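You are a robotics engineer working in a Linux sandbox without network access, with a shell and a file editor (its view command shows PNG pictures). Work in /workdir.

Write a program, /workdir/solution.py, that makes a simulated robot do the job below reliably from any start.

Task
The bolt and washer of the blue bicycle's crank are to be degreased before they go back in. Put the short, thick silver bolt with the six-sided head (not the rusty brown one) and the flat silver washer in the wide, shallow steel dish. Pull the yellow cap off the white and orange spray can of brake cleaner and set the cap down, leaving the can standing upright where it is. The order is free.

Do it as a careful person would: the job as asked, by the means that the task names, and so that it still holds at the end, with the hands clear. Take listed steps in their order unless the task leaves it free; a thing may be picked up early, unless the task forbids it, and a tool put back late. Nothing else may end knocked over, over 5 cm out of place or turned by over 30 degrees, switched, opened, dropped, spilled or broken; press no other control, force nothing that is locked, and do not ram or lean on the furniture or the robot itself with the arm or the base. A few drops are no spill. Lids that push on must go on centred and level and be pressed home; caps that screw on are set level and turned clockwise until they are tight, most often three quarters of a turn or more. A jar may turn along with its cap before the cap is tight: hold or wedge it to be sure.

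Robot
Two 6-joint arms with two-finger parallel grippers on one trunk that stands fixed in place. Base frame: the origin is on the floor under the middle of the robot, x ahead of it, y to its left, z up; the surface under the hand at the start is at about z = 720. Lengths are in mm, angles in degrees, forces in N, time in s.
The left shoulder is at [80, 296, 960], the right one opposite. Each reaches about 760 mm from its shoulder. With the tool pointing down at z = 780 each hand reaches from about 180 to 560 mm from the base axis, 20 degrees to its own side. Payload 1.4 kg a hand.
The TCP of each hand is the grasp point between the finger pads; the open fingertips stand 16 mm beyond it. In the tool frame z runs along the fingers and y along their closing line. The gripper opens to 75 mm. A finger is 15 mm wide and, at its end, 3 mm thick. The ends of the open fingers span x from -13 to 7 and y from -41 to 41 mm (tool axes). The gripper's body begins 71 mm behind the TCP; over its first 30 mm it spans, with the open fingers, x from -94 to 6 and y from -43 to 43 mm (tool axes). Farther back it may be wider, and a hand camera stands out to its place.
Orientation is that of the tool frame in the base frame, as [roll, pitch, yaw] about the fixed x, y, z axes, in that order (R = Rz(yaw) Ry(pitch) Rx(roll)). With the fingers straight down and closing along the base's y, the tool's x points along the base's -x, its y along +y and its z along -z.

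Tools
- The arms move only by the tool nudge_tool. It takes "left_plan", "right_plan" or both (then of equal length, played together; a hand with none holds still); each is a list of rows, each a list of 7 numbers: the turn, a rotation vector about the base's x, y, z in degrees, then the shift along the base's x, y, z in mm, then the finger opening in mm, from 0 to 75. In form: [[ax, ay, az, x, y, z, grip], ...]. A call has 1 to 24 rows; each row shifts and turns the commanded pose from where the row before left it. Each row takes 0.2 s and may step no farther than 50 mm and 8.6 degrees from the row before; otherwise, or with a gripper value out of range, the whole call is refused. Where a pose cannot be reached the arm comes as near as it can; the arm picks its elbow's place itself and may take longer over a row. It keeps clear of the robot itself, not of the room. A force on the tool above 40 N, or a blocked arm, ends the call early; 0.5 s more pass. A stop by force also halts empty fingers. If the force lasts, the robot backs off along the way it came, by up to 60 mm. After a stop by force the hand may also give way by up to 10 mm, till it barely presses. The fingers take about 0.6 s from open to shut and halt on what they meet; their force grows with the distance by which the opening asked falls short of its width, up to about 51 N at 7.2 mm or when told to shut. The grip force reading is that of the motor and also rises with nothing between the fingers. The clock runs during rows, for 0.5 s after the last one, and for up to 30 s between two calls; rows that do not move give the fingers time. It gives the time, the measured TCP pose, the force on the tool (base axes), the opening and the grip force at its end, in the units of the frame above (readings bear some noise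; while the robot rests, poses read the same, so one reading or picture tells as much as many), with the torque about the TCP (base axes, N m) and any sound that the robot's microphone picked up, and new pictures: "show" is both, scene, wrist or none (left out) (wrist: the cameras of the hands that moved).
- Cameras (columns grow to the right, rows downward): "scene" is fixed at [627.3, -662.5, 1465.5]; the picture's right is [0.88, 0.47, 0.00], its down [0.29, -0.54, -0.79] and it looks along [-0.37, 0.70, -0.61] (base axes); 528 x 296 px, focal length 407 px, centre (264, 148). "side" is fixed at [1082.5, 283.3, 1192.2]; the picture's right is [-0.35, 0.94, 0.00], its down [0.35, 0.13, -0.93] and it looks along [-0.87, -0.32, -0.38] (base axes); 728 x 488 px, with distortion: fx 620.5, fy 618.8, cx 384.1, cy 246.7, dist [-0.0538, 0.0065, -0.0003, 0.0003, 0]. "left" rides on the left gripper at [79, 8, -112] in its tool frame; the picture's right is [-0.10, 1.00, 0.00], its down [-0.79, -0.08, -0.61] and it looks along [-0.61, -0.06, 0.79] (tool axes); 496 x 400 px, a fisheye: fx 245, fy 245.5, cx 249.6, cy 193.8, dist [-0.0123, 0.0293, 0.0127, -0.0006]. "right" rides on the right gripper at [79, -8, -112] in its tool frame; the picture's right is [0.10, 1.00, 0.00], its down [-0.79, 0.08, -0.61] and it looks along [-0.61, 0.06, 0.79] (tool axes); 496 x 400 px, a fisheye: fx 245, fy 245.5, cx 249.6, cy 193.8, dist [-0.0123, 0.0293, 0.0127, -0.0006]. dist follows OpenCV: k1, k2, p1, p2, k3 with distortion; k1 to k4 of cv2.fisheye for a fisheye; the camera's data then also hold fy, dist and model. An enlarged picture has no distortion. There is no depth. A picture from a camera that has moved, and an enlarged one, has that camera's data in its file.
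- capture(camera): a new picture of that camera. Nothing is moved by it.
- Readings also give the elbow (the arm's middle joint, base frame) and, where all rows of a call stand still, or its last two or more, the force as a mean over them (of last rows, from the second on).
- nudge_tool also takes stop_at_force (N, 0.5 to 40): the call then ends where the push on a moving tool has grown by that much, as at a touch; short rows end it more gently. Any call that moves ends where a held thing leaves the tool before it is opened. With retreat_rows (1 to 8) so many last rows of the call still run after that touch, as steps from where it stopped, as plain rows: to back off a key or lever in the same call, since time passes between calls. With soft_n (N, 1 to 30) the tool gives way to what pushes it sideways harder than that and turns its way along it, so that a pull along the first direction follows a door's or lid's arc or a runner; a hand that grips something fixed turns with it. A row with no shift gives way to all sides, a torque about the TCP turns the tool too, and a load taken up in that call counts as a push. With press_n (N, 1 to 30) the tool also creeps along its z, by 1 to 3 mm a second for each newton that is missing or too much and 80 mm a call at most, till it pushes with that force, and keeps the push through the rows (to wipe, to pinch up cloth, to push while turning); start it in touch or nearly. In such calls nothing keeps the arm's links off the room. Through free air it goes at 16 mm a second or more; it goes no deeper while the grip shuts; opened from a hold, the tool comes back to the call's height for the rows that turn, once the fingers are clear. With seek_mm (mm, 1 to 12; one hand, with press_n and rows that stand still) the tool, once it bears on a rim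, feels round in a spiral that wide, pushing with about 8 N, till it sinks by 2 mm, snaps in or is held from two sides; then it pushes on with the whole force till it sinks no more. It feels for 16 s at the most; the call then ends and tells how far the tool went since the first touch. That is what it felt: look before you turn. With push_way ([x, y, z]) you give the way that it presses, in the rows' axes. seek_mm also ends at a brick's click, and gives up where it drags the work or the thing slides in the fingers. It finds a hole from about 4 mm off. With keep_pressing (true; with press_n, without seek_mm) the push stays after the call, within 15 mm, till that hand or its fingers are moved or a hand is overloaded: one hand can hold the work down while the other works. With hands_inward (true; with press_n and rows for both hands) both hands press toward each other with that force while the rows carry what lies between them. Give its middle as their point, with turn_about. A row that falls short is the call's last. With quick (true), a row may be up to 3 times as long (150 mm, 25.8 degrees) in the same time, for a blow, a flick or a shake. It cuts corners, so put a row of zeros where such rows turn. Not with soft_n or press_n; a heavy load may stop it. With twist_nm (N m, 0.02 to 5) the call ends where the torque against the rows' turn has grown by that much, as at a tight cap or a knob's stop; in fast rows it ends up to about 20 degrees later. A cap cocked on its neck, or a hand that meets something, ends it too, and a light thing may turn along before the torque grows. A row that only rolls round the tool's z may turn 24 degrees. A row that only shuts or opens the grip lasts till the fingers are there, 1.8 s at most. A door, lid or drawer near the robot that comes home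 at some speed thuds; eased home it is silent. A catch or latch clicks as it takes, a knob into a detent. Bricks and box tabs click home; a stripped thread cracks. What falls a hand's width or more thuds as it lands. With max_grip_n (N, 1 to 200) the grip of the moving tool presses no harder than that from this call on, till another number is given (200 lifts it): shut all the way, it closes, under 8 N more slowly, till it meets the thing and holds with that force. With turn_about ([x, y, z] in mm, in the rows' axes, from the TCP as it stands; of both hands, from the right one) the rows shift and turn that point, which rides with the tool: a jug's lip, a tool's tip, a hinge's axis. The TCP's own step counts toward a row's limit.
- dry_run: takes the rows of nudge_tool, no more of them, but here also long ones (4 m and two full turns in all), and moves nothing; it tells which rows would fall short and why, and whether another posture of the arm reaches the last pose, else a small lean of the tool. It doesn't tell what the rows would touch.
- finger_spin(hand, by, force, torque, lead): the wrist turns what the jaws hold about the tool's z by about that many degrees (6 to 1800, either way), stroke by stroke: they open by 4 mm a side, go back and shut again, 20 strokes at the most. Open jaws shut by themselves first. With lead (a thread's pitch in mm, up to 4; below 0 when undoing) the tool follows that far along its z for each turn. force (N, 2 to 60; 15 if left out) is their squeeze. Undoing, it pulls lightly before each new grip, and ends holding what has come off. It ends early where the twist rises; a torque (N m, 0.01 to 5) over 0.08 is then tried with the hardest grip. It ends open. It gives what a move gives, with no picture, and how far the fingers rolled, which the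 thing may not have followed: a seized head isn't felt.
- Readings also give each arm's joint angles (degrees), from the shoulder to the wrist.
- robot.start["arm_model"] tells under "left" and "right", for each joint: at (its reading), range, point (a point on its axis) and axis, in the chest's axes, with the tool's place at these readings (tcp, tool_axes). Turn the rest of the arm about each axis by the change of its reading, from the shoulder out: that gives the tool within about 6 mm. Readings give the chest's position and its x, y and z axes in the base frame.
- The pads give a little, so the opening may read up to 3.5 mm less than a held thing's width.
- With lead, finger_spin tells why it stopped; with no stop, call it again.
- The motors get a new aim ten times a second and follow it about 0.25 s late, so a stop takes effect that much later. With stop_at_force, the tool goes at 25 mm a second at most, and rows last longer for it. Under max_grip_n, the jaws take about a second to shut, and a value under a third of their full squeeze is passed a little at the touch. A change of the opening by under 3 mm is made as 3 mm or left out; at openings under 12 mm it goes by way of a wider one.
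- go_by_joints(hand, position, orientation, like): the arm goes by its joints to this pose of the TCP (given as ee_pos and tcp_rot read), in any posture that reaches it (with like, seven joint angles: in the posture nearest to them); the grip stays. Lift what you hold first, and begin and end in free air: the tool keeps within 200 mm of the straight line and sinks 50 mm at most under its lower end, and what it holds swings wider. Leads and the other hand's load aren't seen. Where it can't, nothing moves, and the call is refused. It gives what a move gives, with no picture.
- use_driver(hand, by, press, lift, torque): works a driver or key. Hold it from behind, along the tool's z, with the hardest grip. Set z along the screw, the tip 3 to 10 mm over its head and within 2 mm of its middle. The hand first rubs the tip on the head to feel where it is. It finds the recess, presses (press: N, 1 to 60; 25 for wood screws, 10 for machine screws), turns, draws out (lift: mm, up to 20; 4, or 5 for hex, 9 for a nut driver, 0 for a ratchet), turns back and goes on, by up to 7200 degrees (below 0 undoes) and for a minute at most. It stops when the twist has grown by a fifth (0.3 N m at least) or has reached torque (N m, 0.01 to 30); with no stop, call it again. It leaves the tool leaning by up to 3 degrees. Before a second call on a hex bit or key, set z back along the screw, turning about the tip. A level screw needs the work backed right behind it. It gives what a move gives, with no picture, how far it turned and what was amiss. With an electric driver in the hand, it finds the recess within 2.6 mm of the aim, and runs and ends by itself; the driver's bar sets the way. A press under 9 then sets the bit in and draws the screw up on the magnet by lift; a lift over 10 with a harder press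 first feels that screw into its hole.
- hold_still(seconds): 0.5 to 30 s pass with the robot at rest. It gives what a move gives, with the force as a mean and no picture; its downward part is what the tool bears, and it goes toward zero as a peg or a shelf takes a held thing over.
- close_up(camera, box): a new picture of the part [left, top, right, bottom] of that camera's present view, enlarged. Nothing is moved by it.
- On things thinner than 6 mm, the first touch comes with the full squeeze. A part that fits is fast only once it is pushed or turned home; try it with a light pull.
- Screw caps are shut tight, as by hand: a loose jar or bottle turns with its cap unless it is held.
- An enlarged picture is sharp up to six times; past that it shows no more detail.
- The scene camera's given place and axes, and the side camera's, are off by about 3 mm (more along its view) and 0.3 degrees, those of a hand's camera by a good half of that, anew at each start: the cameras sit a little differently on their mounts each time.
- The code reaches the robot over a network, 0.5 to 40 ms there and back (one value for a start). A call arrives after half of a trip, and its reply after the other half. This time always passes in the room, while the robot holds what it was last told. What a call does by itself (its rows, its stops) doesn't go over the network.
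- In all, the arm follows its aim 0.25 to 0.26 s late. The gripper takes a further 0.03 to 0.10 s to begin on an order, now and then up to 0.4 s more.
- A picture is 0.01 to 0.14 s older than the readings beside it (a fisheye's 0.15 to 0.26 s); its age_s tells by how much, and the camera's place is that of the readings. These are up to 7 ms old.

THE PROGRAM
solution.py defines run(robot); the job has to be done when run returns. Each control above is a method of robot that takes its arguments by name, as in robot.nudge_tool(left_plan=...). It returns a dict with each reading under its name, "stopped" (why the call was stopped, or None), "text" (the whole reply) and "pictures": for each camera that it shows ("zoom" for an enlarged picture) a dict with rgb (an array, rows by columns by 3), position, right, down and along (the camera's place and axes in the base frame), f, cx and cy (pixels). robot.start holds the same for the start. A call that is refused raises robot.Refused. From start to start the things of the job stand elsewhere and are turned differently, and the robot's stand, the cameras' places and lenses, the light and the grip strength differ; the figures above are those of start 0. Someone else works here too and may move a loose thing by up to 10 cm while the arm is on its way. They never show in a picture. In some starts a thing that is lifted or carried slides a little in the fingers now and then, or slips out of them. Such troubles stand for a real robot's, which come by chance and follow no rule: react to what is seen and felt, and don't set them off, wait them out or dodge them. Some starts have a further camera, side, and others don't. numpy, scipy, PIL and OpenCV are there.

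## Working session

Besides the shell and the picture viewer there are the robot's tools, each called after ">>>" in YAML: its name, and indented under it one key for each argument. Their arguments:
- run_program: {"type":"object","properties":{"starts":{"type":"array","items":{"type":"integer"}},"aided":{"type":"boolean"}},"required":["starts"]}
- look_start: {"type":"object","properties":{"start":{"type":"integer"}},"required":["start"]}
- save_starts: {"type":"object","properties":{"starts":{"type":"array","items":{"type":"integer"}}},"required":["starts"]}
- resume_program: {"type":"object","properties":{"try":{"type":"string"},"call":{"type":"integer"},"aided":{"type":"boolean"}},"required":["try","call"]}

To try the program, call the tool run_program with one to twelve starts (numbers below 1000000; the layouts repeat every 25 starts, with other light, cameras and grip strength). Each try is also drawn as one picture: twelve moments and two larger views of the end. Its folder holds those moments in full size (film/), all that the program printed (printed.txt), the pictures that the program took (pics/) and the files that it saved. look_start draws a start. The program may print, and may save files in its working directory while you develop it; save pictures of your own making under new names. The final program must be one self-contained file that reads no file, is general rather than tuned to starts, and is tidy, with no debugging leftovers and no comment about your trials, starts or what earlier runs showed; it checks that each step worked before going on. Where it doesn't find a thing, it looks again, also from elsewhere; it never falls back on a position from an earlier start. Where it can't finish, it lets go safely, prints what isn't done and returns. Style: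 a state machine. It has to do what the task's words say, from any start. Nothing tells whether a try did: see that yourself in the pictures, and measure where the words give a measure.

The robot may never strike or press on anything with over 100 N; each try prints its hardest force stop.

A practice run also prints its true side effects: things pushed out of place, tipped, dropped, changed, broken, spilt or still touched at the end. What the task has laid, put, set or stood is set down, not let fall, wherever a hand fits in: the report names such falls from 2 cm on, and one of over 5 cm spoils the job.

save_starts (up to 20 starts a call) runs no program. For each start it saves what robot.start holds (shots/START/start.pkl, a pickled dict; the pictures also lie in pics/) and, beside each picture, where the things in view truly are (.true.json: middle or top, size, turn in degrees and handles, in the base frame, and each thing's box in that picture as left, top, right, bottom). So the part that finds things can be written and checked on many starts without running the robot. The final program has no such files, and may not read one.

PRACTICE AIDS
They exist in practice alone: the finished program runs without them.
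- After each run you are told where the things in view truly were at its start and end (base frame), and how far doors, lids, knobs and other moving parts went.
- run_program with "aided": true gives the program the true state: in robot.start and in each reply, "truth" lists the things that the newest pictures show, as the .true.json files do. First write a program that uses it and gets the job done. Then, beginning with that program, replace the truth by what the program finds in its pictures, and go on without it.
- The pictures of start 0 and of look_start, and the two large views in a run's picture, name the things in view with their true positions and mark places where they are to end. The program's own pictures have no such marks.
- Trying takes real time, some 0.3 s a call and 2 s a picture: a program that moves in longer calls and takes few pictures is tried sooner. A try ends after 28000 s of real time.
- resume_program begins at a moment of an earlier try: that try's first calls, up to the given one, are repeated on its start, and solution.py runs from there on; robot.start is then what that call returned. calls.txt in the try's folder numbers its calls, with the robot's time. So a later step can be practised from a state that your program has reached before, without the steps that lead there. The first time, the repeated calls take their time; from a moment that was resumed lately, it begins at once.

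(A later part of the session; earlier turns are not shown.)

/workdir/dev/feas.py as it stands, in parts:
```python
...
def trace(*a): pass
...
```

>>> resume_program:
  try: "051_start2"
  call: 116

```text
start 2: the program ran to its end; ended at 104 s after 5 calls; force stops 0; side effects: washer is still touched; picture: runs/052_start2/film.png
truly, at the start (base frame, mm): crank bolt middle [359.0, -163.0, 732.0], turned -7.0 degrees; parts dish middle [378.0, 261.0, 741.0], turned -8.0 degrees; 22 mm washer middle [415.0, 37.0, 721.0], turned 6.0 degrees; brake cleaner can middle [416.0, -100.0, 801.0], turned 93.0 degrees; lid middle [416.0, -100.0, 873.0], turned 93.0 degrees; screwdriver middle [658.0, 160.0, 728.0], turned -152.0 degrees; pliers handle middle [627.0, -214.0, 725.0], turned to 0.0 degrees (shut 0.0, open 28.0); pliers handle middle [618.0, -270.0, 726.0], turned to 0.0 degrees (shut 0.0, open 28.0); black pliers middle [625.0, -225.0, 725.0], turned 10.0 degrees; 13 mm spanner middle [591.0, -340.0, 723.0], turned -177.0 degrees; red pliers middle [623.0, -292.0, 726.0], turned 2.0 degrees
truly, at the end (base frame, mm): crank bolt middle [359.0, -163.0, 732.0], turned -7.0 degrees; parts dish middle [378.0, 261.0, 741.0], turned -8.0 degrees; 22 mm washer middle [406.0, 43.0, 737.0], turned 19.0 degrees; brake cleaner can middle [416.0, -100.0, 801.0], turned 93.0 degrees; lid middle [416.0, -100.0, 873.0], turned 93.0 degrees; screwdriver middle [658.0, 160.0, 728.0], turned -152.0 degrees; open tin middle [280.0, -540.0, 757.0], turned -90.0 degrees; steel pin middle [679.0, 1.0, 723.0], turned -177.0 degrees; 10 mm spanner middle [730.0, 78.0, 723.0], turned 152.0 degrees; crank dust cap middle [742.0, 34.0, 724.0],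 turned -90.0 degrees; crank dust cap middle [750.0, 100.0, 724.0], turned -90.0 degrees; pliers handle middle [618.0, -270.0, 726.0], turned to 0.0 degrees (shut 0.0, open 28.0); pedal middle [363.0, -691.0, 730.0], turned -10.0 degrees; pedal platform middle [360.0, -704.0, 730.0], turned to 0.0 degrees (shut 0.0, open 360.0); 13 mm spanner middle [591.0, -340.0, 723.0], turned -177.0 degrees; red pliers middle [623.0, -292.0, 726.0], turned 2.0 degrees
truly, parts that move: pliers handle turns from 0 (shut) to 28 (open) degrees: 0 at the start, 0 to 0 on the way, 0 at the end; pliers handle turns from 0 (shut) to 28 (open) degrees: 0 at the start, 0 to 0 on the way, 0 at the end; pedal platform turns from 0 (shut) to 360 (open) degrees: 0 at the start, 0 to 0 on the way, 0 at the end; pliers handle turns from 0 (shut) to 28 (open) degrees: 0 at the start, 0 to 0 on the way, 0 at the end
26 [412.0, 35.4, 738.5] 25.8 0.0
21 [412.2, 35.5, 738.6] 21.3 1.1
0 [411.8, 35.4, 738.6] 18.2 52.0
up [403.0, 43.2, 754.8] 18.2 52.2
```

>>> resume_program:
  try: "051_start8"
  call: 116

```text
start 8: the program ran to its end; ended at 103 s after 5 calls; force stops 0; side effects: washer is still touched; picture: runs/053_start8/film.png
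truly, at the start (base frame, mm): crank bolt middle [581.0, -46.0, 732.0], turned 147.0 degrees; parts dish middle [529.0, 179.0, 741.0], turned 96.0 degrees; 22 mm washer middle [404.0, 141.0, 721.0], turned -25.0 degrees; brake cleaner can middle [451.0, -9.0, 801.0], turned 36.0 degrees; open tin middle [380.0, -490.0, 757.0], turned -90.0 degrees; lid middle [451.0, -9.0, 873.0], turned 36.0 degrees; pedal middle [463.0, -641.0, 730.0], turned -10.0 degrees; pedal platform middle [460.0, -654.0, 730.0], turned to 0.0 degrees (shut 0.0, open 360.0)
truly, at the end (base frame, mm): crank bolt middle [581.0, -46.0, 732.0], turned 147.0 degrees; parts dish middle [529.0, 179.0, 741.0], turned 96.0 degrees; 22 mm washer middle [397.0, 148.0, 742.0], turned 5.0 degrees; brake cleaner can middle [451.0, -9.0, 801.0], turned 36.0 degrees; lid middle [451.0, -9.0, 873.0], turned 36.0 degrees; open tin middle [380.0, -490.0, 757.0], turned -90.0 degrees; screwdriver middle [758.0, 210.0, 728.0], turned -152.0 degrees; pedal middle [463.0, -641.0, 730.0], turned -10.0 degrees; steel pin middle [779.0, 51.0, 723.0], turned -177.0 degrees; pedal platform middle [460.0, -654.0, 730.0], turned to 0.0 degrees (shut 0.0, open 360.0); 10 mm spanner middle [830.0, 128.0, 723.0], turned 152.0 degrees
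truly, parts that move: pedal platform turns from 0 (shut) to 360 (open) degrees: 0 at the start, 0 to 0 on the way, 0 at the end; pliers handle turns from 0 (shut) to 28 (open) degrees: 0 at the start, 0 to 0 on the way, 0 at the end; pliers handle turns from 0 (shut) to 28 (open) degrees: 0 at the start, 0 to 0 on the way, 0 at the end; pliers handle turns from 0 (shut) to 28 (open) degrees: 0 at the start, 0 to 0 on the way, 0 at the end
26 [403.8, 145.5, 735.1] 26.2 1.2
21 [403.7, 145.3, 735.0] 21.1 0.2
0 [403.8, 145.4, 735.0] 17.8 58.6
up [393.8, 150.2, 755.1] 17.8 58.7
```

```bash
cd /workdir; python3 - <<'E'
import re,glob,json
from PIL import Image,ImageDraw
out=Image.new('RGB',(1800,1200)); k=0
for r in (14,3):
    d=f'runs/051_start{r}'
    L=open(d+'/trace.txt').read().splitlines()
    calls=open(d+'/calls.txt').read().splitlines()
    pics=sorted(f for f in glob.glob(d+'/pics/*.png') if not f.split('/')[-1].startswith('000'))
    pics.sort(key=lambda f:int(f.split('/')[-1].split('_')[0]))
    shot=[int(c.split()[0]) for c in calls if c.split()[3] in('capture','close_up')]
    m=dict(zip(shot,pics)); st=None; n=0
    for l in L:
        if 'STATE' in l: st=l.split()[-1]; n+=st=='shove'
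        if st=='shove' and 'locate' in l and 2<=n<=4:
            c=int(l[1:].split()[0]); im=Image.open(m[c]).convert('RGB').crop((150,40,350,240)).resize((400,400),Image.BICUBIC)
            ImageDraw.Draw(im).text((5,5),f'{r} {c}',fill=(255,255,0)); out.paste(im,(450*(k%4),400*(k//4))); k+=1
        if st=='shove' and 2<=n<=3 and ('down' in l): print(l[:100])
out.save('/tmp/v.png')
E
```

```text
[337 346] down [ 2.95  1.63 -0.01 -0.56  0.88 -0.86]
[433 446] down [ 0.42  1.31 -0.56 -0.36 -0.   -0.09]
[342 357] down [ 0.22 -0.    0.57 -0.4  -0.21 -0.53]
[535 552] down [-0.09  0.15  0.55 -0.95 -1.02 -0.2 ]
```

View /tmp/v.png

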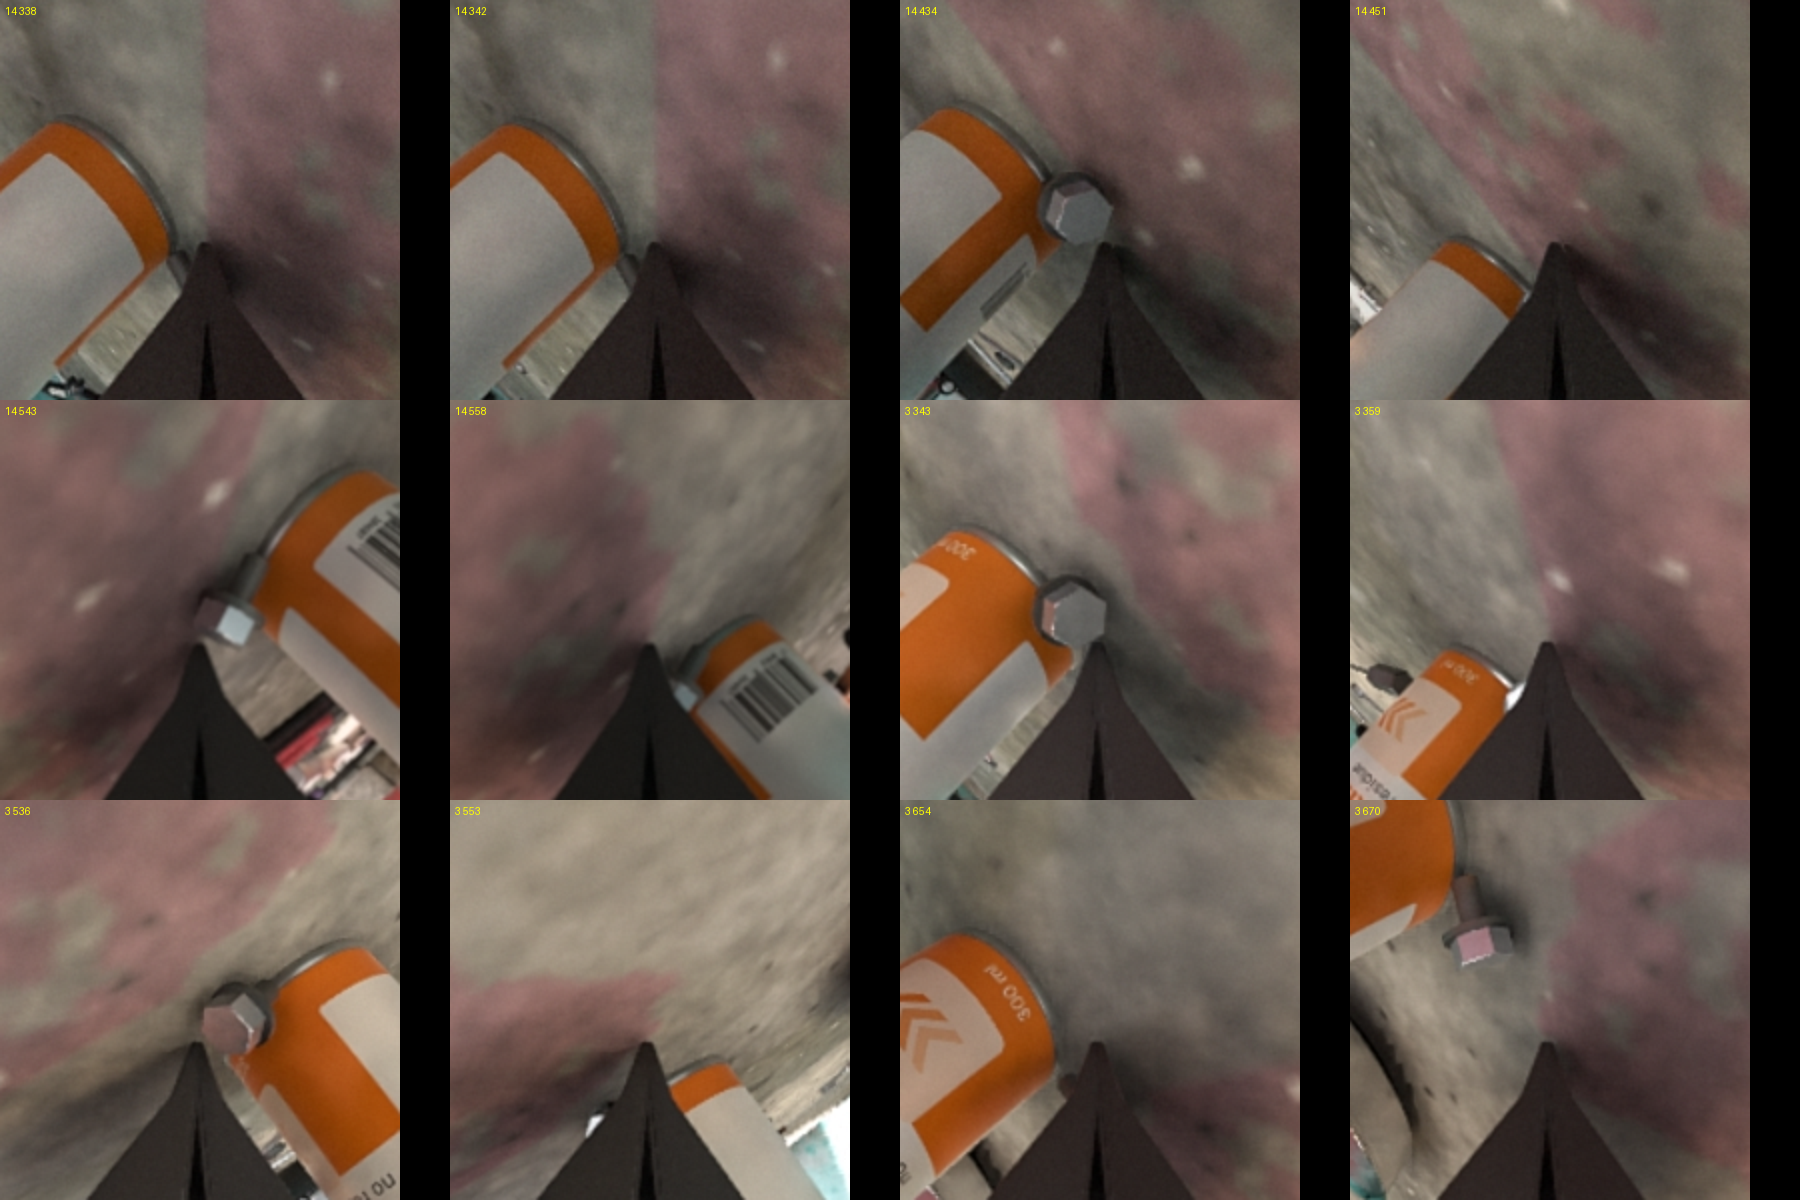

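```bash
cd /workdir && wc -l parts/* && cat parts/60_job.py
```

```text
  114 parts/10_geometry.py
  231 parts/20_pictures.py
  319 parts/30_finding.py
  273 parts/40_arm.py
   86 parts/50_rig.py
  230 parts/55_room.py
  632 parts/60_job.py
 1885 total
# ---------------------------------------------------------------------------------- the job

LOOKOUTS = ((300, 300, 965, 0, 10, 0), (330, 150, 965, -20, 15, 0), (450, 220, 965, -10, 30, 0))
FURTHER_LOOKOUTS = ((540, 170, 965, -60, 40, 0), (400, 380, 965, 15, 20, 0), (250, 170, 965, -40, 0, 0))
REST = (290, 400, 985, 0, 5, 0)
CRUISE = TABLE + 225
NEWS = 0.4
OPENINGS = {"washer": 38.0, "bolt": 38.0, "cap": OPEN}
PINCHES = {"washer": (1.0, 2.0), "bolt": (7.0, 9.0), "cap": (12.0, 20.0)}
WIDTHS = {"washer": (0.7, 27), "bolt": (4.5, 27), "cap": (55, 70)}
SHOVE, RUN_UPS = 50.0, {"washer": 0.0, "bolt": 20.0}
HOLD_HEIGHT, HOLD_TILT, HOLD_BACK = 102.0, 79.0, 11.0
PULL_HEIGHT, PULL_BACK, MOST_SKEW = 159.0, 3.5, 44.0
PULLS, MOST_LEAD, LIFT = (4, 6, 8, 10, 12, 14, 16, 18, 6, 18, 6, 20), 88.0, 68.0
TASKS = {"washer": "the washer is not set down in the dish", "bolt": "the bolt is not set down in the dish",
         "cap": "the cap is not off the can and set down"}
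MOST_TRIES, MOST_STEPS = 7, 250


def own(arm, stance):
    """A stance of the left arm, mirrored for the right one."""
    return np.array(stance, float) * (1, arm.side, 1, arm.side, 1, arm.side)


def fan(arm, point, turns, tilts, leans=(0,)):
    """All these angles of a stance; turns count from the way in which the arm reaches out to the point."""
    bearing = np.degrees(np.arctan2(*(point[:2] - arm.model.base)[::-1]))
    return np.array(list(itertools.product(turns, tilts, leans)), float) + (bearing, 0, 0)


class Job:
    """The state machine: each state is a method that does one step and returns the next state."""

    def __init__(self, robot):
        self.rig = Rig(robot)
        self.room = Room(self.rig)
        self.things, self.last_seen = self.room.things, {}
        self.done, self.fallen, self.unsure, self.tries = set(), set(), [], dict.fromkeys(TASKS, 0)
        self.task, self.arm, self.holder = "washer", self.rig.left, self.rig.right
        self.stance = self.hold = self.tilt = self.way = None
        self.opening, self.landings = OPEN, 0

    def run(self):
        state = self.calibrate
        for step in range(MOST_STEPS + 3):
            trace("STATE", state.__name__)  #DBG
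            try:
                state = (state if step < MOST_STEPS else self.finish)()
            except (Trouble, self.rig.robot.Refused, *BAD_DATA) as trouble:
                if not isinstance(trouble, Trouble): print(traceback.format_exc()[-900:])  #DBG
                print(f"{state.__name__}: {trouble}")
                trace("TROUBLE", trouble)  #DBG
                state = self.recover
            if state is None:
                break
        for task in TASKS:
            if task not in self.done:
                print("Not done:", TASKS[task])

    # ------------------------------------------------------------------ going and looking

    def go(self, arm, stance):
        """Take the hand to the stance; down among the things it keeps an eye on them on its way."""
        route = self.room.route(arm, stance)
        while len(route) > 7 and route[4:, 2].min() < CRUISE - 20:
            arm.move(route[:5])
            route = route[5:]
            if arm.stance[2] < CRUISE + 20:
                self.watch(arm)
                if self.room.clearance(arm, route, arm.width)[0].min() < 5:
                    raise Trouble(f"the way of the {arm.name} hand is no longer clear")
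        arm.move(route)

    def rest(self, arm):
        if np.linalg.norm(arm.stance[:3] - own(arm, REST)[:3]) > 30:
            self.go(arm, own(arm, REST))

    def go_above(self, arm, stance, back=0.0):
        """Go as near as the arm gets to a place over the stance that is higher than all things."""
        above = shifted((*stance[:2], CRUISE, stance[3], min(stance[4], 50), stance[5]), ahead=-back)
        options = np.vstack([above, between(above, own(arm, REST))])
        gaps, leeway = self.room.clearance(arm, options, arm.width)
        self.go(arm, options[np.argmax((gaps > 18) & (leeway > 8))])

    def track(self, name, views):
        """Follow a large thing that someone may move; tell whether it stands where it stood."""
        place = self.things[name].place
        shape, views = self.room.shape_of(name, place), [self.room.unobstructed(view, name) for view in views]
        found, share = follow(views, shape, place, 12)
        trace("track", name, found, share)  #DBG
        if found.fit < shape.least_fit and share > 0.5:
            other = follow_far(views, shape, place)
            trace("track elsewhere", name, other)  #DBG
            found = other if other.fit > max(found.fit + 0.1, shape.least_fit) else found
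        if found.fit < shape.least_fit:
            return share < 0.8 or found.fit > shape.least_fit / 2
        self.room.shift(name, found)
        return apart(found.place, place) < 8

    def watch(self, arm):
        """Take new pictures, and bring the places of the hand, the can and the dish up to date."""
        for _ in range(4):
            view = self.rig.look(arm)
            views = [view] * view.located + [self.rig.scene_view()]
            self.unsure = [name for name in ("can", "dish") if name in self.things and not self.track(name, views)]
            keep("watch", views=views, things=dict(self.things), poses=[(a.pose, a.width) for a in self.rig.arms], capped=self.room.capped)  #DBG
            if not self.unsure:
                break
        return view

    def still_clear(self, arm, stance, opening, working_on):
        if self.unsure:
            raise Trouble(f"the {self.unsure[0]} is not where it was")
        return self.room.clearance(arm, stance, opening, working_on, alone=True)[0][0] > 2

    def sight(self, view, spread=0):
        """Find the task's thing at its known place or within spread of it, in a view of the working hand."""
        place = self.things[self.task].place
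        views = [view] if self.task == "cap" else self.rig.hand_tiles(self.arm, view, around(place, spread + 9), 3)
        places = grid(around(place, spread), 22).reshape(-1, 3) + (11, 11, 0) if spread else [place]
        found = self.room.best_fit(self.task, views, places, 30)
        trace("sight", self.task, found, found.place - place, len(views))  #DBG
        keep("sight", views=views, found=found, name=self.task)  #DBG
        if found.fit < LOOSE[self.task].least_fit:
            raise Trouble(f"the {self.task} is not where it was")
        self.things[self.task] = found
        return found

    def aim(self):
        """Aim the stance at the task's thing; tell whether things still lie as it was planned for."""
        before, view = self.things[self.task], self.watch(self.arm)
        found = self.sight(view) if self.room.in_sight(view, before.place, 7.0) else self.things[self.task]
        self.stance[:3] += found.place - before.place
        return (self.still_clear(self.arm, self.stance, self.arm.grip, self.task)
                and np.linalg.norm(found.place - before.place) < 12 and abs(found.axis @ before.axis) > 0.9)

    def missing(self):
        wanted = ["can", "dish"] + [task for task in TASKS if task not in self.done and self.tries[task] < MOST_TRIES]
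        return [name for name in wanted if name not in self.things and (name != "cap" or not self.room.capped)]

    def find(self, name, views, effort):
        """The named thing's sure fit, or None. One that got away lies where the top has changed."""
        shape, top = self.room.shape_of(name, np.zeros(3)), self.rig.map
        news = np.maximum(top.changes(), top.bumps() * (effort > 2)) * self.room.unclaimed(top.points, but="dish")
        places = likely_places(views, shape, WORK_AREA, 3, self.room.unclaimed)
        if name in LOOSE:
            last = self.last_seen.get(name, places[0])
            ranks = np.where(news > NEWS, news - 0.001 * apart(top.points, last), -np.inf)
            places += [last, *peaks(ranks, top.points, 8 * effort, shape.size)]

        def doubt(found):
            if top.highest(news, found.place, shape.size / 2)[0] > NEWS:
                return 0.0
            return 0.08 if abs(found.axis[2]) > 0.9 else 1.0

        found = self.room.best_fit(name, views, places, 40, 2, doubt)
        trace("seek", name, found, len(places), self.room.capped)  #DBG
        return found if found.fit >= shape.least_fit else None

    def seek_on_can(self, views):
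        """A cap that has slipped may sit on the can again, or lie askew on top of it."""
        can = self.things["can"].place
        found = self.room.best_fit("cap", views, [can], 32, 3, lambda found: 0.0)
        trace("seek on can", found, found.place - can)  #DBG
        if found.fit >= CAP.least_fit and self.room.on_can(found.place):
            self.room.capped = apart(found.place, can) < 5 and found.axis[2] > 0.97
            if not self.room.capped:
                self.things["cap"] = found

    def seek(self, wide, close, effort):
        """Search the pictures for the things whose places are not known."""
        for name in ("can", "dish", *TASKS):
            if name == "cap" and name in self.missing() and "can" in self.things:
                self.seek_on_can(wide)
            if name in self.missing():
                found = self.find(name, close if name in ("washer", "bolt") else wide, effort)
                if found:
                    self.things[name] = found
                    if name in {"washer", "bolt"} - self.fallen and self.room.floor(found.place):
                        self.done.add(name)

    # ------------------------------------------------------------------ states: getting to know the room

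    def calibrate(self):
        """Map the top, and find the errors of the cameras' mounts and of the joints' readings."""
        rig = self.rig
        tiles = rig.scene_tiles(WORK_AREA, 3)
        rig.map = TableMap(tiles)
        for arm in rig.arms:
            self.go(arm, own(arm, LOOKOUTS[0]))
        views = [view for view in map(rig.look, rig.arms) if view.located]
        if views:
            rig.scene_error = rig.map.scene_error(rig.scene, views)
            for tile in tiles:
                tile.pose = moved(tile.pose, rig.scene_error)
            rig.map = TableMap(tiles)
        for arm in rig.arms:
            arm.sightings.clear()
        tips = {arm: [] for arm in rig.arms}
        for stance, arm in itertools.product(LOOKOUTS, rig.arms):
            self.go(arm, own(arm, stance))
            view = rig.look(arm)
            tips[arm].append(rig.fingertip_view(arm))
            if view.located:
                rig.map.add(view)
        for arm in rig.arms:
            trace("mount", arm.name, mount_error(tips[arm], arm.mount, arm.width))  #DBG
            arm.remount(mount_error(tips[arm], arm.mount, arm.width))
        return self.survey

    def survey(self):
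        """Look over the top with both hands, from ever more places while something is missing."""
        rig, wide, close = self.rig, [], []
        rig.map.renew()
        for effort, stance in enumerate(LOOKOUTS[::-1] + FURTHER_LOOKOUTS, 2 - len(LOOKOUTS)):
            for arm in rig.arms:
                self.go(arm, own(arm, stance))
                view = self.watch(arm)
                for name in self.unsure:
                    del self.things[name]
                if view.located:
                    rig.map.add(view)
                    wide.append(view)
                    close += rig.hand_tiles(arm, view, WORK_AREA, 3)
            if effort > 0 and close:
                if self.last_seen: keep("survey", wide=wide, close=close, unlike=rig.map.unlike.astype(np.float16), last=dict(self.last_seen), known=dict(self.things))  #DBG
                self.seek(wide + [rig.scene_view()], close, effort)
                if not self.missing():
                    break
        for task in TASKS:
            if self.lacks(task):
                self.tries[task] += 3
        return self.choose

    def lacks(self, task):
        """Whether the place of something that the task needs is not known."""
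        needed = {task, "dish"} if task != "cap" else {"can"} if self.room.capped else {"can", "cap"}
        return task not in self.done and not needed <= set(self.things)

    def choose(self):
        waiting = [task for task in TASKS if task not in self.done and self.tries[task] < MOST_TRIES]
        if not waiting:
            return self.finish
        self.task = next((task for task in waiting if not self.lacks(task)), None)
        if self.task is None:
            self.task = waiting[0]
            return self.survey
        self.tries[self.task] += 1
        return self.plan_cap if self.task == "cap" and self.room.capped else self.plan_pick

    # ------------------------------------------------------------------ states: picking a thing up

    def pinches(self, arm, thing):
        """The stances in which the arm could pinch the task's thing, with their merits.

        Leaning fingers cannot get as low as upright ones, and squeeze out what they grip too high.
        """
        leans = (0, -10, 10, -20, 20) if self.task == "bolt" else (0,)
        angles = fan(arm, thing.place, range(-90, 91, 10), range(0, 52, 4), leans)
        below, depth = PINCHES[self.task]
        stances = pinching(thing.place - below * UP, angles, depth)
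        too_low = TABLE + self.room.floor(thing.place) - arm.lowest(stances, OPENINGS[self.task])
        raised = too_low.clip(min=0) * (angles[:, 2] != 0)
        stances, raised = shifted(stances, up=raised)[raised < 3], raised[raised < 3]
        merits = self.room.merit(arm, stances, OPENINGS[self.task], self.task, [(0, 32), (0, 100)])
        askew = np.maximum(abs(stance_pose(stances)[:, :2, 1] @ thing.axis[:2]) - 0.1, 0)
        merits -= 250 * askew + 10 * raised + abs(stances[:, 5])
        return stances, merits - 0.012 * (self.level_tilt(stances) - 10) ** 2

    def level_tilt(self, stances):
        """The tilt at which the task's thing, pinched in these stances, would rest on a level top."""
        thing, heading = self.things[self.task], np.radians(stances[..., 3])
        if self.task != "cap" or not self.room.on_can(thing.place):
            return stances[..., 4]
        forward = thing.axis[0] * np.cos(heading) + thing.axis[1] * np.sin(heading)
        return stances[..., 4] + np.degrees(np.arctan2(forward, thing.axis[2]))

    def plan_pick(self):
        """Choose the hand and its stance; one that also reaches the dish comes first."""
        options = []
        for arm in self.rig.arms:
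            stances, merits = self.pinches(arm, self.things[self.task])
            if self.task != "cap":
                ends, end_merits = self.settings(arm, self.dish_spots(), range(0, 51, 5))
                change = abs(stances[:, 4, None] - ends[:, 4])
< truncated lines 295-333 >
...elf.rig.other(arm))
        if arm.grip != self.opening or arm.stance[2] > CRUISE - 50 or apart(arm.stance, self.stance) > 80:
            self.go_above(arm, self.stance)
            arm.set_grip(self.opening)
            self.watch(arm)
            if not self.still_clear(arm, self.stance, arm.grip, self.task):
                return self.plan_pick
        for height in (100, 60 if self.task == "cap" else 32):
            self.go(arm, shifted(self.stance, up=height))
            if not self.aim():
                return self.plan_pick
        self.landings = 0
        return self.descend if self.opening else self.shove

    def shove(self):
        arm = self.arm
        arm.creep(self.stance, beyond=8.0)
        arm.press(3.0)
        trace("down", arm.stance - self.stance)  #DBG
        self.rig.look(arm)  #DBG
        arm.creep(np.r_[self.stance[:2], arm.stance[2] - 0.5, self.stance[3:]]
                  + np.r_[(RUN_UPS[self.task] + SHOVE) * self.way, 0, 0, 0], self.way)
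        self.rig.look(arm)  #DBG
        return self.recover

    def descend(self):
        """Lower the open fingers about the thing; the washer needs them on the top and abreast of its middle."""
        arm = self.arm
        arm.creep(shifted(self.stance, up=45 if self.task == "cap" else 14))
        if not self.aim():
            return self.plan_pick
        if arm.creep(self.stance, beyond=8.0 if self.task == "washer" else 0.0):
            arm.press(3.0)
        self.landings += 1
        if self.task == "washer" and self.landings < 4:
            trace("landed", arm.stance - self.stance)  #DBG
            self.rig.look(arm)
            if abs((arm.stance - self.stance)[:3] @ level_way(self.stance)) > 2.2:
                arm.move(shifted(self.stance, up=32), 8.0)
                return self.descend
        return self.pinch

    def pinch(self):
        arm = self.arm
        trace("down", arm.stance - self.stance)  #DBG
        arm.set_grip(0.0)
        least, most = WIDTHS[self.task]
        if not least < arm.width < most:
            raise Trouble(f"the fingers missed the {self.task}")
        self.tilt = self.level_tilt(self.stance)
        arm.take(LOOSE[self.task].points(self.things.pop(self.task)), stance_pose(self.stance))
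        if self.task == "cap":
            return self.lift_cap
        arm.move(shifted(self.stance, up=36), 8.0)
        return self.carry

    # ------------------------------------------------------------------ states: carrying and setting down

    def settings(self, arm, spots, tilts):
        """The stances in which the arm could set its load on these spots, with their merits.

        A washer that has flipped up between the fingers is set down leaning, so that it lies flat.
        """
        by_its_faces = arm.holds and arm.width < 6
        angles = fan(arm, spots.mean(0), range(-75, 76, 15), tilts, (-18, 18) if by_its_faces else (0,))
        stances = np.vstack([pinching(spot, angles, 4.0) for spot in spots])
        stances[:, 2] += np.repeat(spots[:, 2], len(angles)) - arm.lowest(stances, arm.width)
        return stances, self.room.merit(arm, stances, OPENINGS[self.task], self.task, [(0, 25), (0, 55)])

    def dish_spots(self):
        """Free places on the dish's floor."""
        spots = np.r_[self.things["dish"].place[:2], TABLE + DISH_FLOOR] + np.vstack([circle(16, 6), circle(30, 10)])
        return spots[self.room.unclaimed(spots, 16, but="dish")]

    def bare_spots(self, near):
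        """The best few places of bare top near a point, with what speaks against each."""
        spots = grid((220, 620, -400, 400), 20).reshape(-1, 3).astype(float)
        spots = spots[self.room.unclaimed(spots, 65)]
        roughness = self.rig.map.highest(self.rig.map.unlike, spots, 48 if self.task == "cap" else 36)
        costs = 600 * np.maximum(roughness - 0.16, 0) + 0.08 * apart(spots, near)
        best = np.argsort(costs)[:40]
        return spots[best], costs[best] - costs.min()

    def destination(self):
        """Where to set the load: a part in the dish, or else where the other hand can take it over."""
        arm, tilt = self.arm, np.clip(self.tilt, 0, 85)
        tilts = [value for value in tilt + np.arange(-35, 26, 5) if 0 <= value <= 60]
        if self.task != "cap":
            stances, merits = self.settings(arm, self.dish_spots(), [value for value in tilts if value >= tilt - 25])
            merits -= 0.5 * abs(stances[:, 4] - tilt) + 0.3 * apart(stances, self.things["dish"].place)
            if np.isfinite(merits.max()):
                return stances[merits.argmax()]
        spots, costs = self.bare_spots(arm.stance if self.task == "cap" else np.array([340.0, -20.0 * arm.side]))
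        stances, merits = self.settings(arm, spots, tilts)
        merits -= 1.5 * abs(stances[:, 4] - tilt) + np.repeat(costs, len(stances) // len(spots))
        if np.isinf(merits.max()):
            raise Trouble(f"there is no place to set the {self.task} down")
        return stances[merits.argmax()]

    def check_grip(self):
        if not self.arm.holds:
            raise Trouble(f"the {self.task} slipped out of the fingers")

    def carry(self):
        arm = self.arm
        self.watch(arm)
        self.check_grip()
        goal, before = self.destination(), dict(self.things)
        trace("destination", goal)  #DBG
        self.go(arm, shifted(goal, up=45))
        self.watch(arm)
        self.check_grip()
        stirred = any(apart(thing.place, before[name].place) > 12 for name, thing in self.things.items())
        if stirred or not self.still_clear(arm, goal, OPENINGS[self.task], self.task):
            return self.carry
        self.stance = goal
        return self.set_down

    def set_down(self):
        arm = self.arm
        if not arm.creep(self.stance, beyond=15.0) or arm.stance[2] > self.stance[2] + 22:
            raise Trouble(f"the {self.task} found no support where it should")
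        trace("down", arm.stance - self.stance)  #DBG
        self.fallen.discard(self.task)
        self.things[self.task] = Found(arm.let_go(min(arm.width + 20, OPEN)), UP, 0.0)
        arm.move(shifted(arm.stance, up=75 if self.task == "cap" else 60), 10.0)
        return self.check_cap if self.task == "cap" else self.check_part

    def check_part(self):
        """See that the part lies about where it was set; a bolt may tip over and roll."""
        if self.room.floor(self.sight(self.watch(self.arm), 55).place):
            self.done.add(self.task)
        return self.choose

    # ------------------------------------------------------------------ states: the cap

    def plan_cap(self):
        """Choose which hand holds the can and which pulls the cap; they must face each other."""
        can, options = self.things["can"].place, []
        angles = np.arange(40.0, 141.0, 4.0)
        for holder in self.rig.arms:
            puller = self.rig.other(holder)
            holds = np.array([(*can[:2], TABLE + HOLD_HEIGHT, -holder.side * angle, HOLD_TILT, 0) for angle in angles])
            holds = shifted(holds, ahead=-HOLD_BACK)
            hold_merits = self.room.merit(holder, holds, OPEN, "can", [(-35, 0), (-65, 0)])
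            angle, tilt = (values.ravel() for values in np.meshgrid(angles, np.arange(35.0, 86.0, 5.0)))
            pulls = np.column_stack([-puller.side * angle, tilt, 0 * tilt])
            pulls = shifted(pinching(np.r_[can[:2], TABLE + PULL_HEIGHT], pulls, 16.0), ahead=-PULL_BACK)
            pull_merits = self.room.merit(puller, pulls, OPEN, "can", [(-35, 0), (-65, 0), (0, LIFT), (-65, LIFT)])
            skew = abs(angles[:, None] + angle - 180)
            merits = hold_merits[:, None] + pull_merits - 0.3 * abs(tilt - 50) - 0.015 * skew ** 2
            merits[skew > MOST_SKEW] = -np.inf
            hold, pull = np.unravel_index(merits.argmax(), merits.shape)
            options.append((merits.max(), holder, holds[hold], pulls[pull]))
            trace("option", holder.name, float(merits.max()), holds[hold], pulls[pull])  #DBG
        merit, self.holder, self.hold, self.stance = max(options, key=lambda option: option[0])
        if np.isinf(merit):
            raise Trouble("the hands cannot get at the can from two sides")
        self.arm, self.opening = self.rig.other(self.holder), OPEN
        return self.approach_can

    def approach_can(self):
        before = self.things["can"].place
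        for arm, stance in ((self.holder, self.hold), (self.arm, self.stance)):
            self.go_above(arm, stance, back=90)
            arm.set_grip(OPEN)
            self.watch(arm)
        clear = self.still_clear(self.holder, shifted(self.hold, ahead=-65), OPEN, "can")
        if not clear or apart(self.things["can"].place, before) > 8:
            return self.plan_cap
        for stance in (self.hold, self.stance):
            stance[:3] += self.things["can"].place - before
        return self.hold_can

    def grip_can(self, arm, stance):
        """Slide the open fingers around the can or its cap, aiming by the hand's camera, and shut them."""
        place = self.things["can"].place
        self.go(arm, shifted(stance, ahead=-65, up=8))
        for short in (38, 0):
            view = self.rig.look(arm)
            found, _ = follow([view], CAN, place, 12, 0 if view.located else 10)
            trace("aim", arm.name, view.located, found, found.place - place)  #DBG
            keep("aim", views=[view], found=found)  #DBG
            if found.fit < CAN.least_fit:
                raise Trouble("the can is not where it was")
            goal = stance + np.r_[found.place - place, 0, 0, 0]
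            if arm.creep(shifted(goal, ahead=-short), level_way(stance)) and apart(arm.stance, goal) > short + 6:
                raise Trouble(f"the {arm.name} hand met something on its way to the can")
        arm.set_grip(0.0)
        if not 58 < arm.width < 70:
            raise Trouble(f"the {arm.name} hand missed the can")
        self.things["can"] = replace(found, place=np.r_[found.place[:2], place[2]])
        return self.things["can"].place - place

    def hold_can(self):
        self.rig.sounds.clear()
        self.stance[:3] += self.grip_can(self.holder, self.hold)
        return self.grip_cap

    def grip_cap(self):
        self.grip_can(self.arm, self.stance)
        return self.pull_cap

    def pull_apart(self, postures, force):
        """Pull the cap up and hold the can down. Where the arms would give too far, they also pry."""
        for pry in np.arange(0.0, 3.0, 0.1):
            asked = {self.arm: self.arm.strained(postures[self.arm], force, pry),
                     self.holder: self.holder.strained(postures[self.holder], 1.0 - force, -pry)}
            if all(arm.lead(postures[arm], asked[arm]) < MOST_LEAD for arm in asked):
                break
        trace("pull", float(force), float(pry))  #DBG
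        self.rig.ask(asked)

    def pull_cap(self):
        """Pull ever harder, and at last with tugs, till the cap gives."""
        arm, holder = self.arm, self.holder
        postures, start = {each: each.joints for each in self.rig.arms}, arm.pose
        gap = start[2, 3] - holder.pose[2, 3]
        self.room.capped = False
        for force in PULLS:
            self.pull_apart(postures, force)
            if "pop" in self.rig.sounds or arm.pose[2, 3] - holder.pose[2, 3] > gap + 12:
                break
        else:
            self.rig.ask(postures)
            raise Trouble("the cap does not come off")
        self.rig.ask({holder: holder.strained(postures[holder], -3.0)})
        trace("pulled", float(force), arm.pose[:3, 3] - start[:3, 3])  #DBG
        cap = Found(np.r_[self.things["can"].place[:2], TABLE + CAP_FOOT + CAP_HEIGHT / 2], UP, 1.0)
        arm.take(CAP.points(cap), start)
        self.stance = pose_stance(start)
        self.tilt = self.stance[4]
        return self.lift_cap

    def lift_cap(self):
        """Raise the cap well clear of the nozzle and take it aside; then let go of the can."""
        lifted, other = shifted(self.stance, up=LIFT), self.rig.other(self.arm)
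        self.arm.creep(lifted, UP)
        if self.room.on_can(lifted):
            self.arm.move(shifted(lifted, ahead=-65), 10.0)
        self.withdraw(other)
        self.rest(other)
        return self.carry

    def check_cap(self):
        """See that the cap is on the top, and that the can stands there without it."""
        self.go_above(self.arm, (*self.arm.stance[:4], 15, 0), back=60)
        views = [self.watch(self.arm), self.rig.scene_view()]
        self.sight(views[0])
        place = self.things["can"].place
        found, _ = follow([self.room.unobstructed(view, "can") for view in views], BARE_CAN, place, 12)
        trace("check can", found)  #DBG
        if found.fit < BARE_CAN.least_fit or shows_cap(views, place, 8):
            raise Trouble("the can is not seen standing without its cap")
        self.done.add("cap")
        return self.choose

    # ------------------------------------------------------------------ states: trouble and the end

    def withdraw(self, arm):
        """Open the hand and take it back the way it came."""
        height, over_can = arm.stance[2] - TABLE, self.room.on_can(arm.stance)
        arm.let_go(max(self.opening, arm.grip))
        if self.task == "cap" and over_can and 70 < height < 190:
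            arm.move(shifted(arm.stance, ahead=-65, up=15), 8.0)
        elif over_can or height < 70:
            arm.move(shifted(arm.stance, up=50), 8.0)

    def recover(self):
        """Free the hands, or carry on with what one still holds; then look anew for what is in doubt."""
        arm = self.arm
        arm.play(arm.still(4))
        self.withdraw(self.rig.other(arm))
        if self.stance is not None:
            self.room.shunned.append(self.stance.copy())
        if arm.holds:
            self.tries[self.task] += 1
            self.rest(self.rig.other(arm))
            if self.tries[self.task] > MOST_TRIES:
                return self.put_down
            return self.lift_cap if self.task == "cap" and self.room.on_can(arm.stance) else self.carry
        if len(arm.load):
            self.fallen.add(self.task)
            self.last_seen[self.task] = arm.pose[:3, 3]
        self.withdraw(arm)
        for each in (arm, self.rig.other(arm)):
            self.watch(each)
            self.rest(each)
        if self.task in self.things:
            self.last_seen[self.task] = self.things.pop(self.task).place
        return self.survey if self.rig.left.sightings or self.rig.right.sightings else self.calibrate

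    def put_down(self):
        """Set the load on whatever is below it."""
        arm = self.arm
        arm.creep(np.r_[arm.stance[:2], TABLE, arm.stance[3:]])
        self.withdraw(arm)
        return self.choose

    def finish(self):
        if self.arm.holds:
            return self.put_down
        for arm in self.rig.arms:
            self.rest(arm)
        return None


def run(robot):
    Job(robot).run()
```

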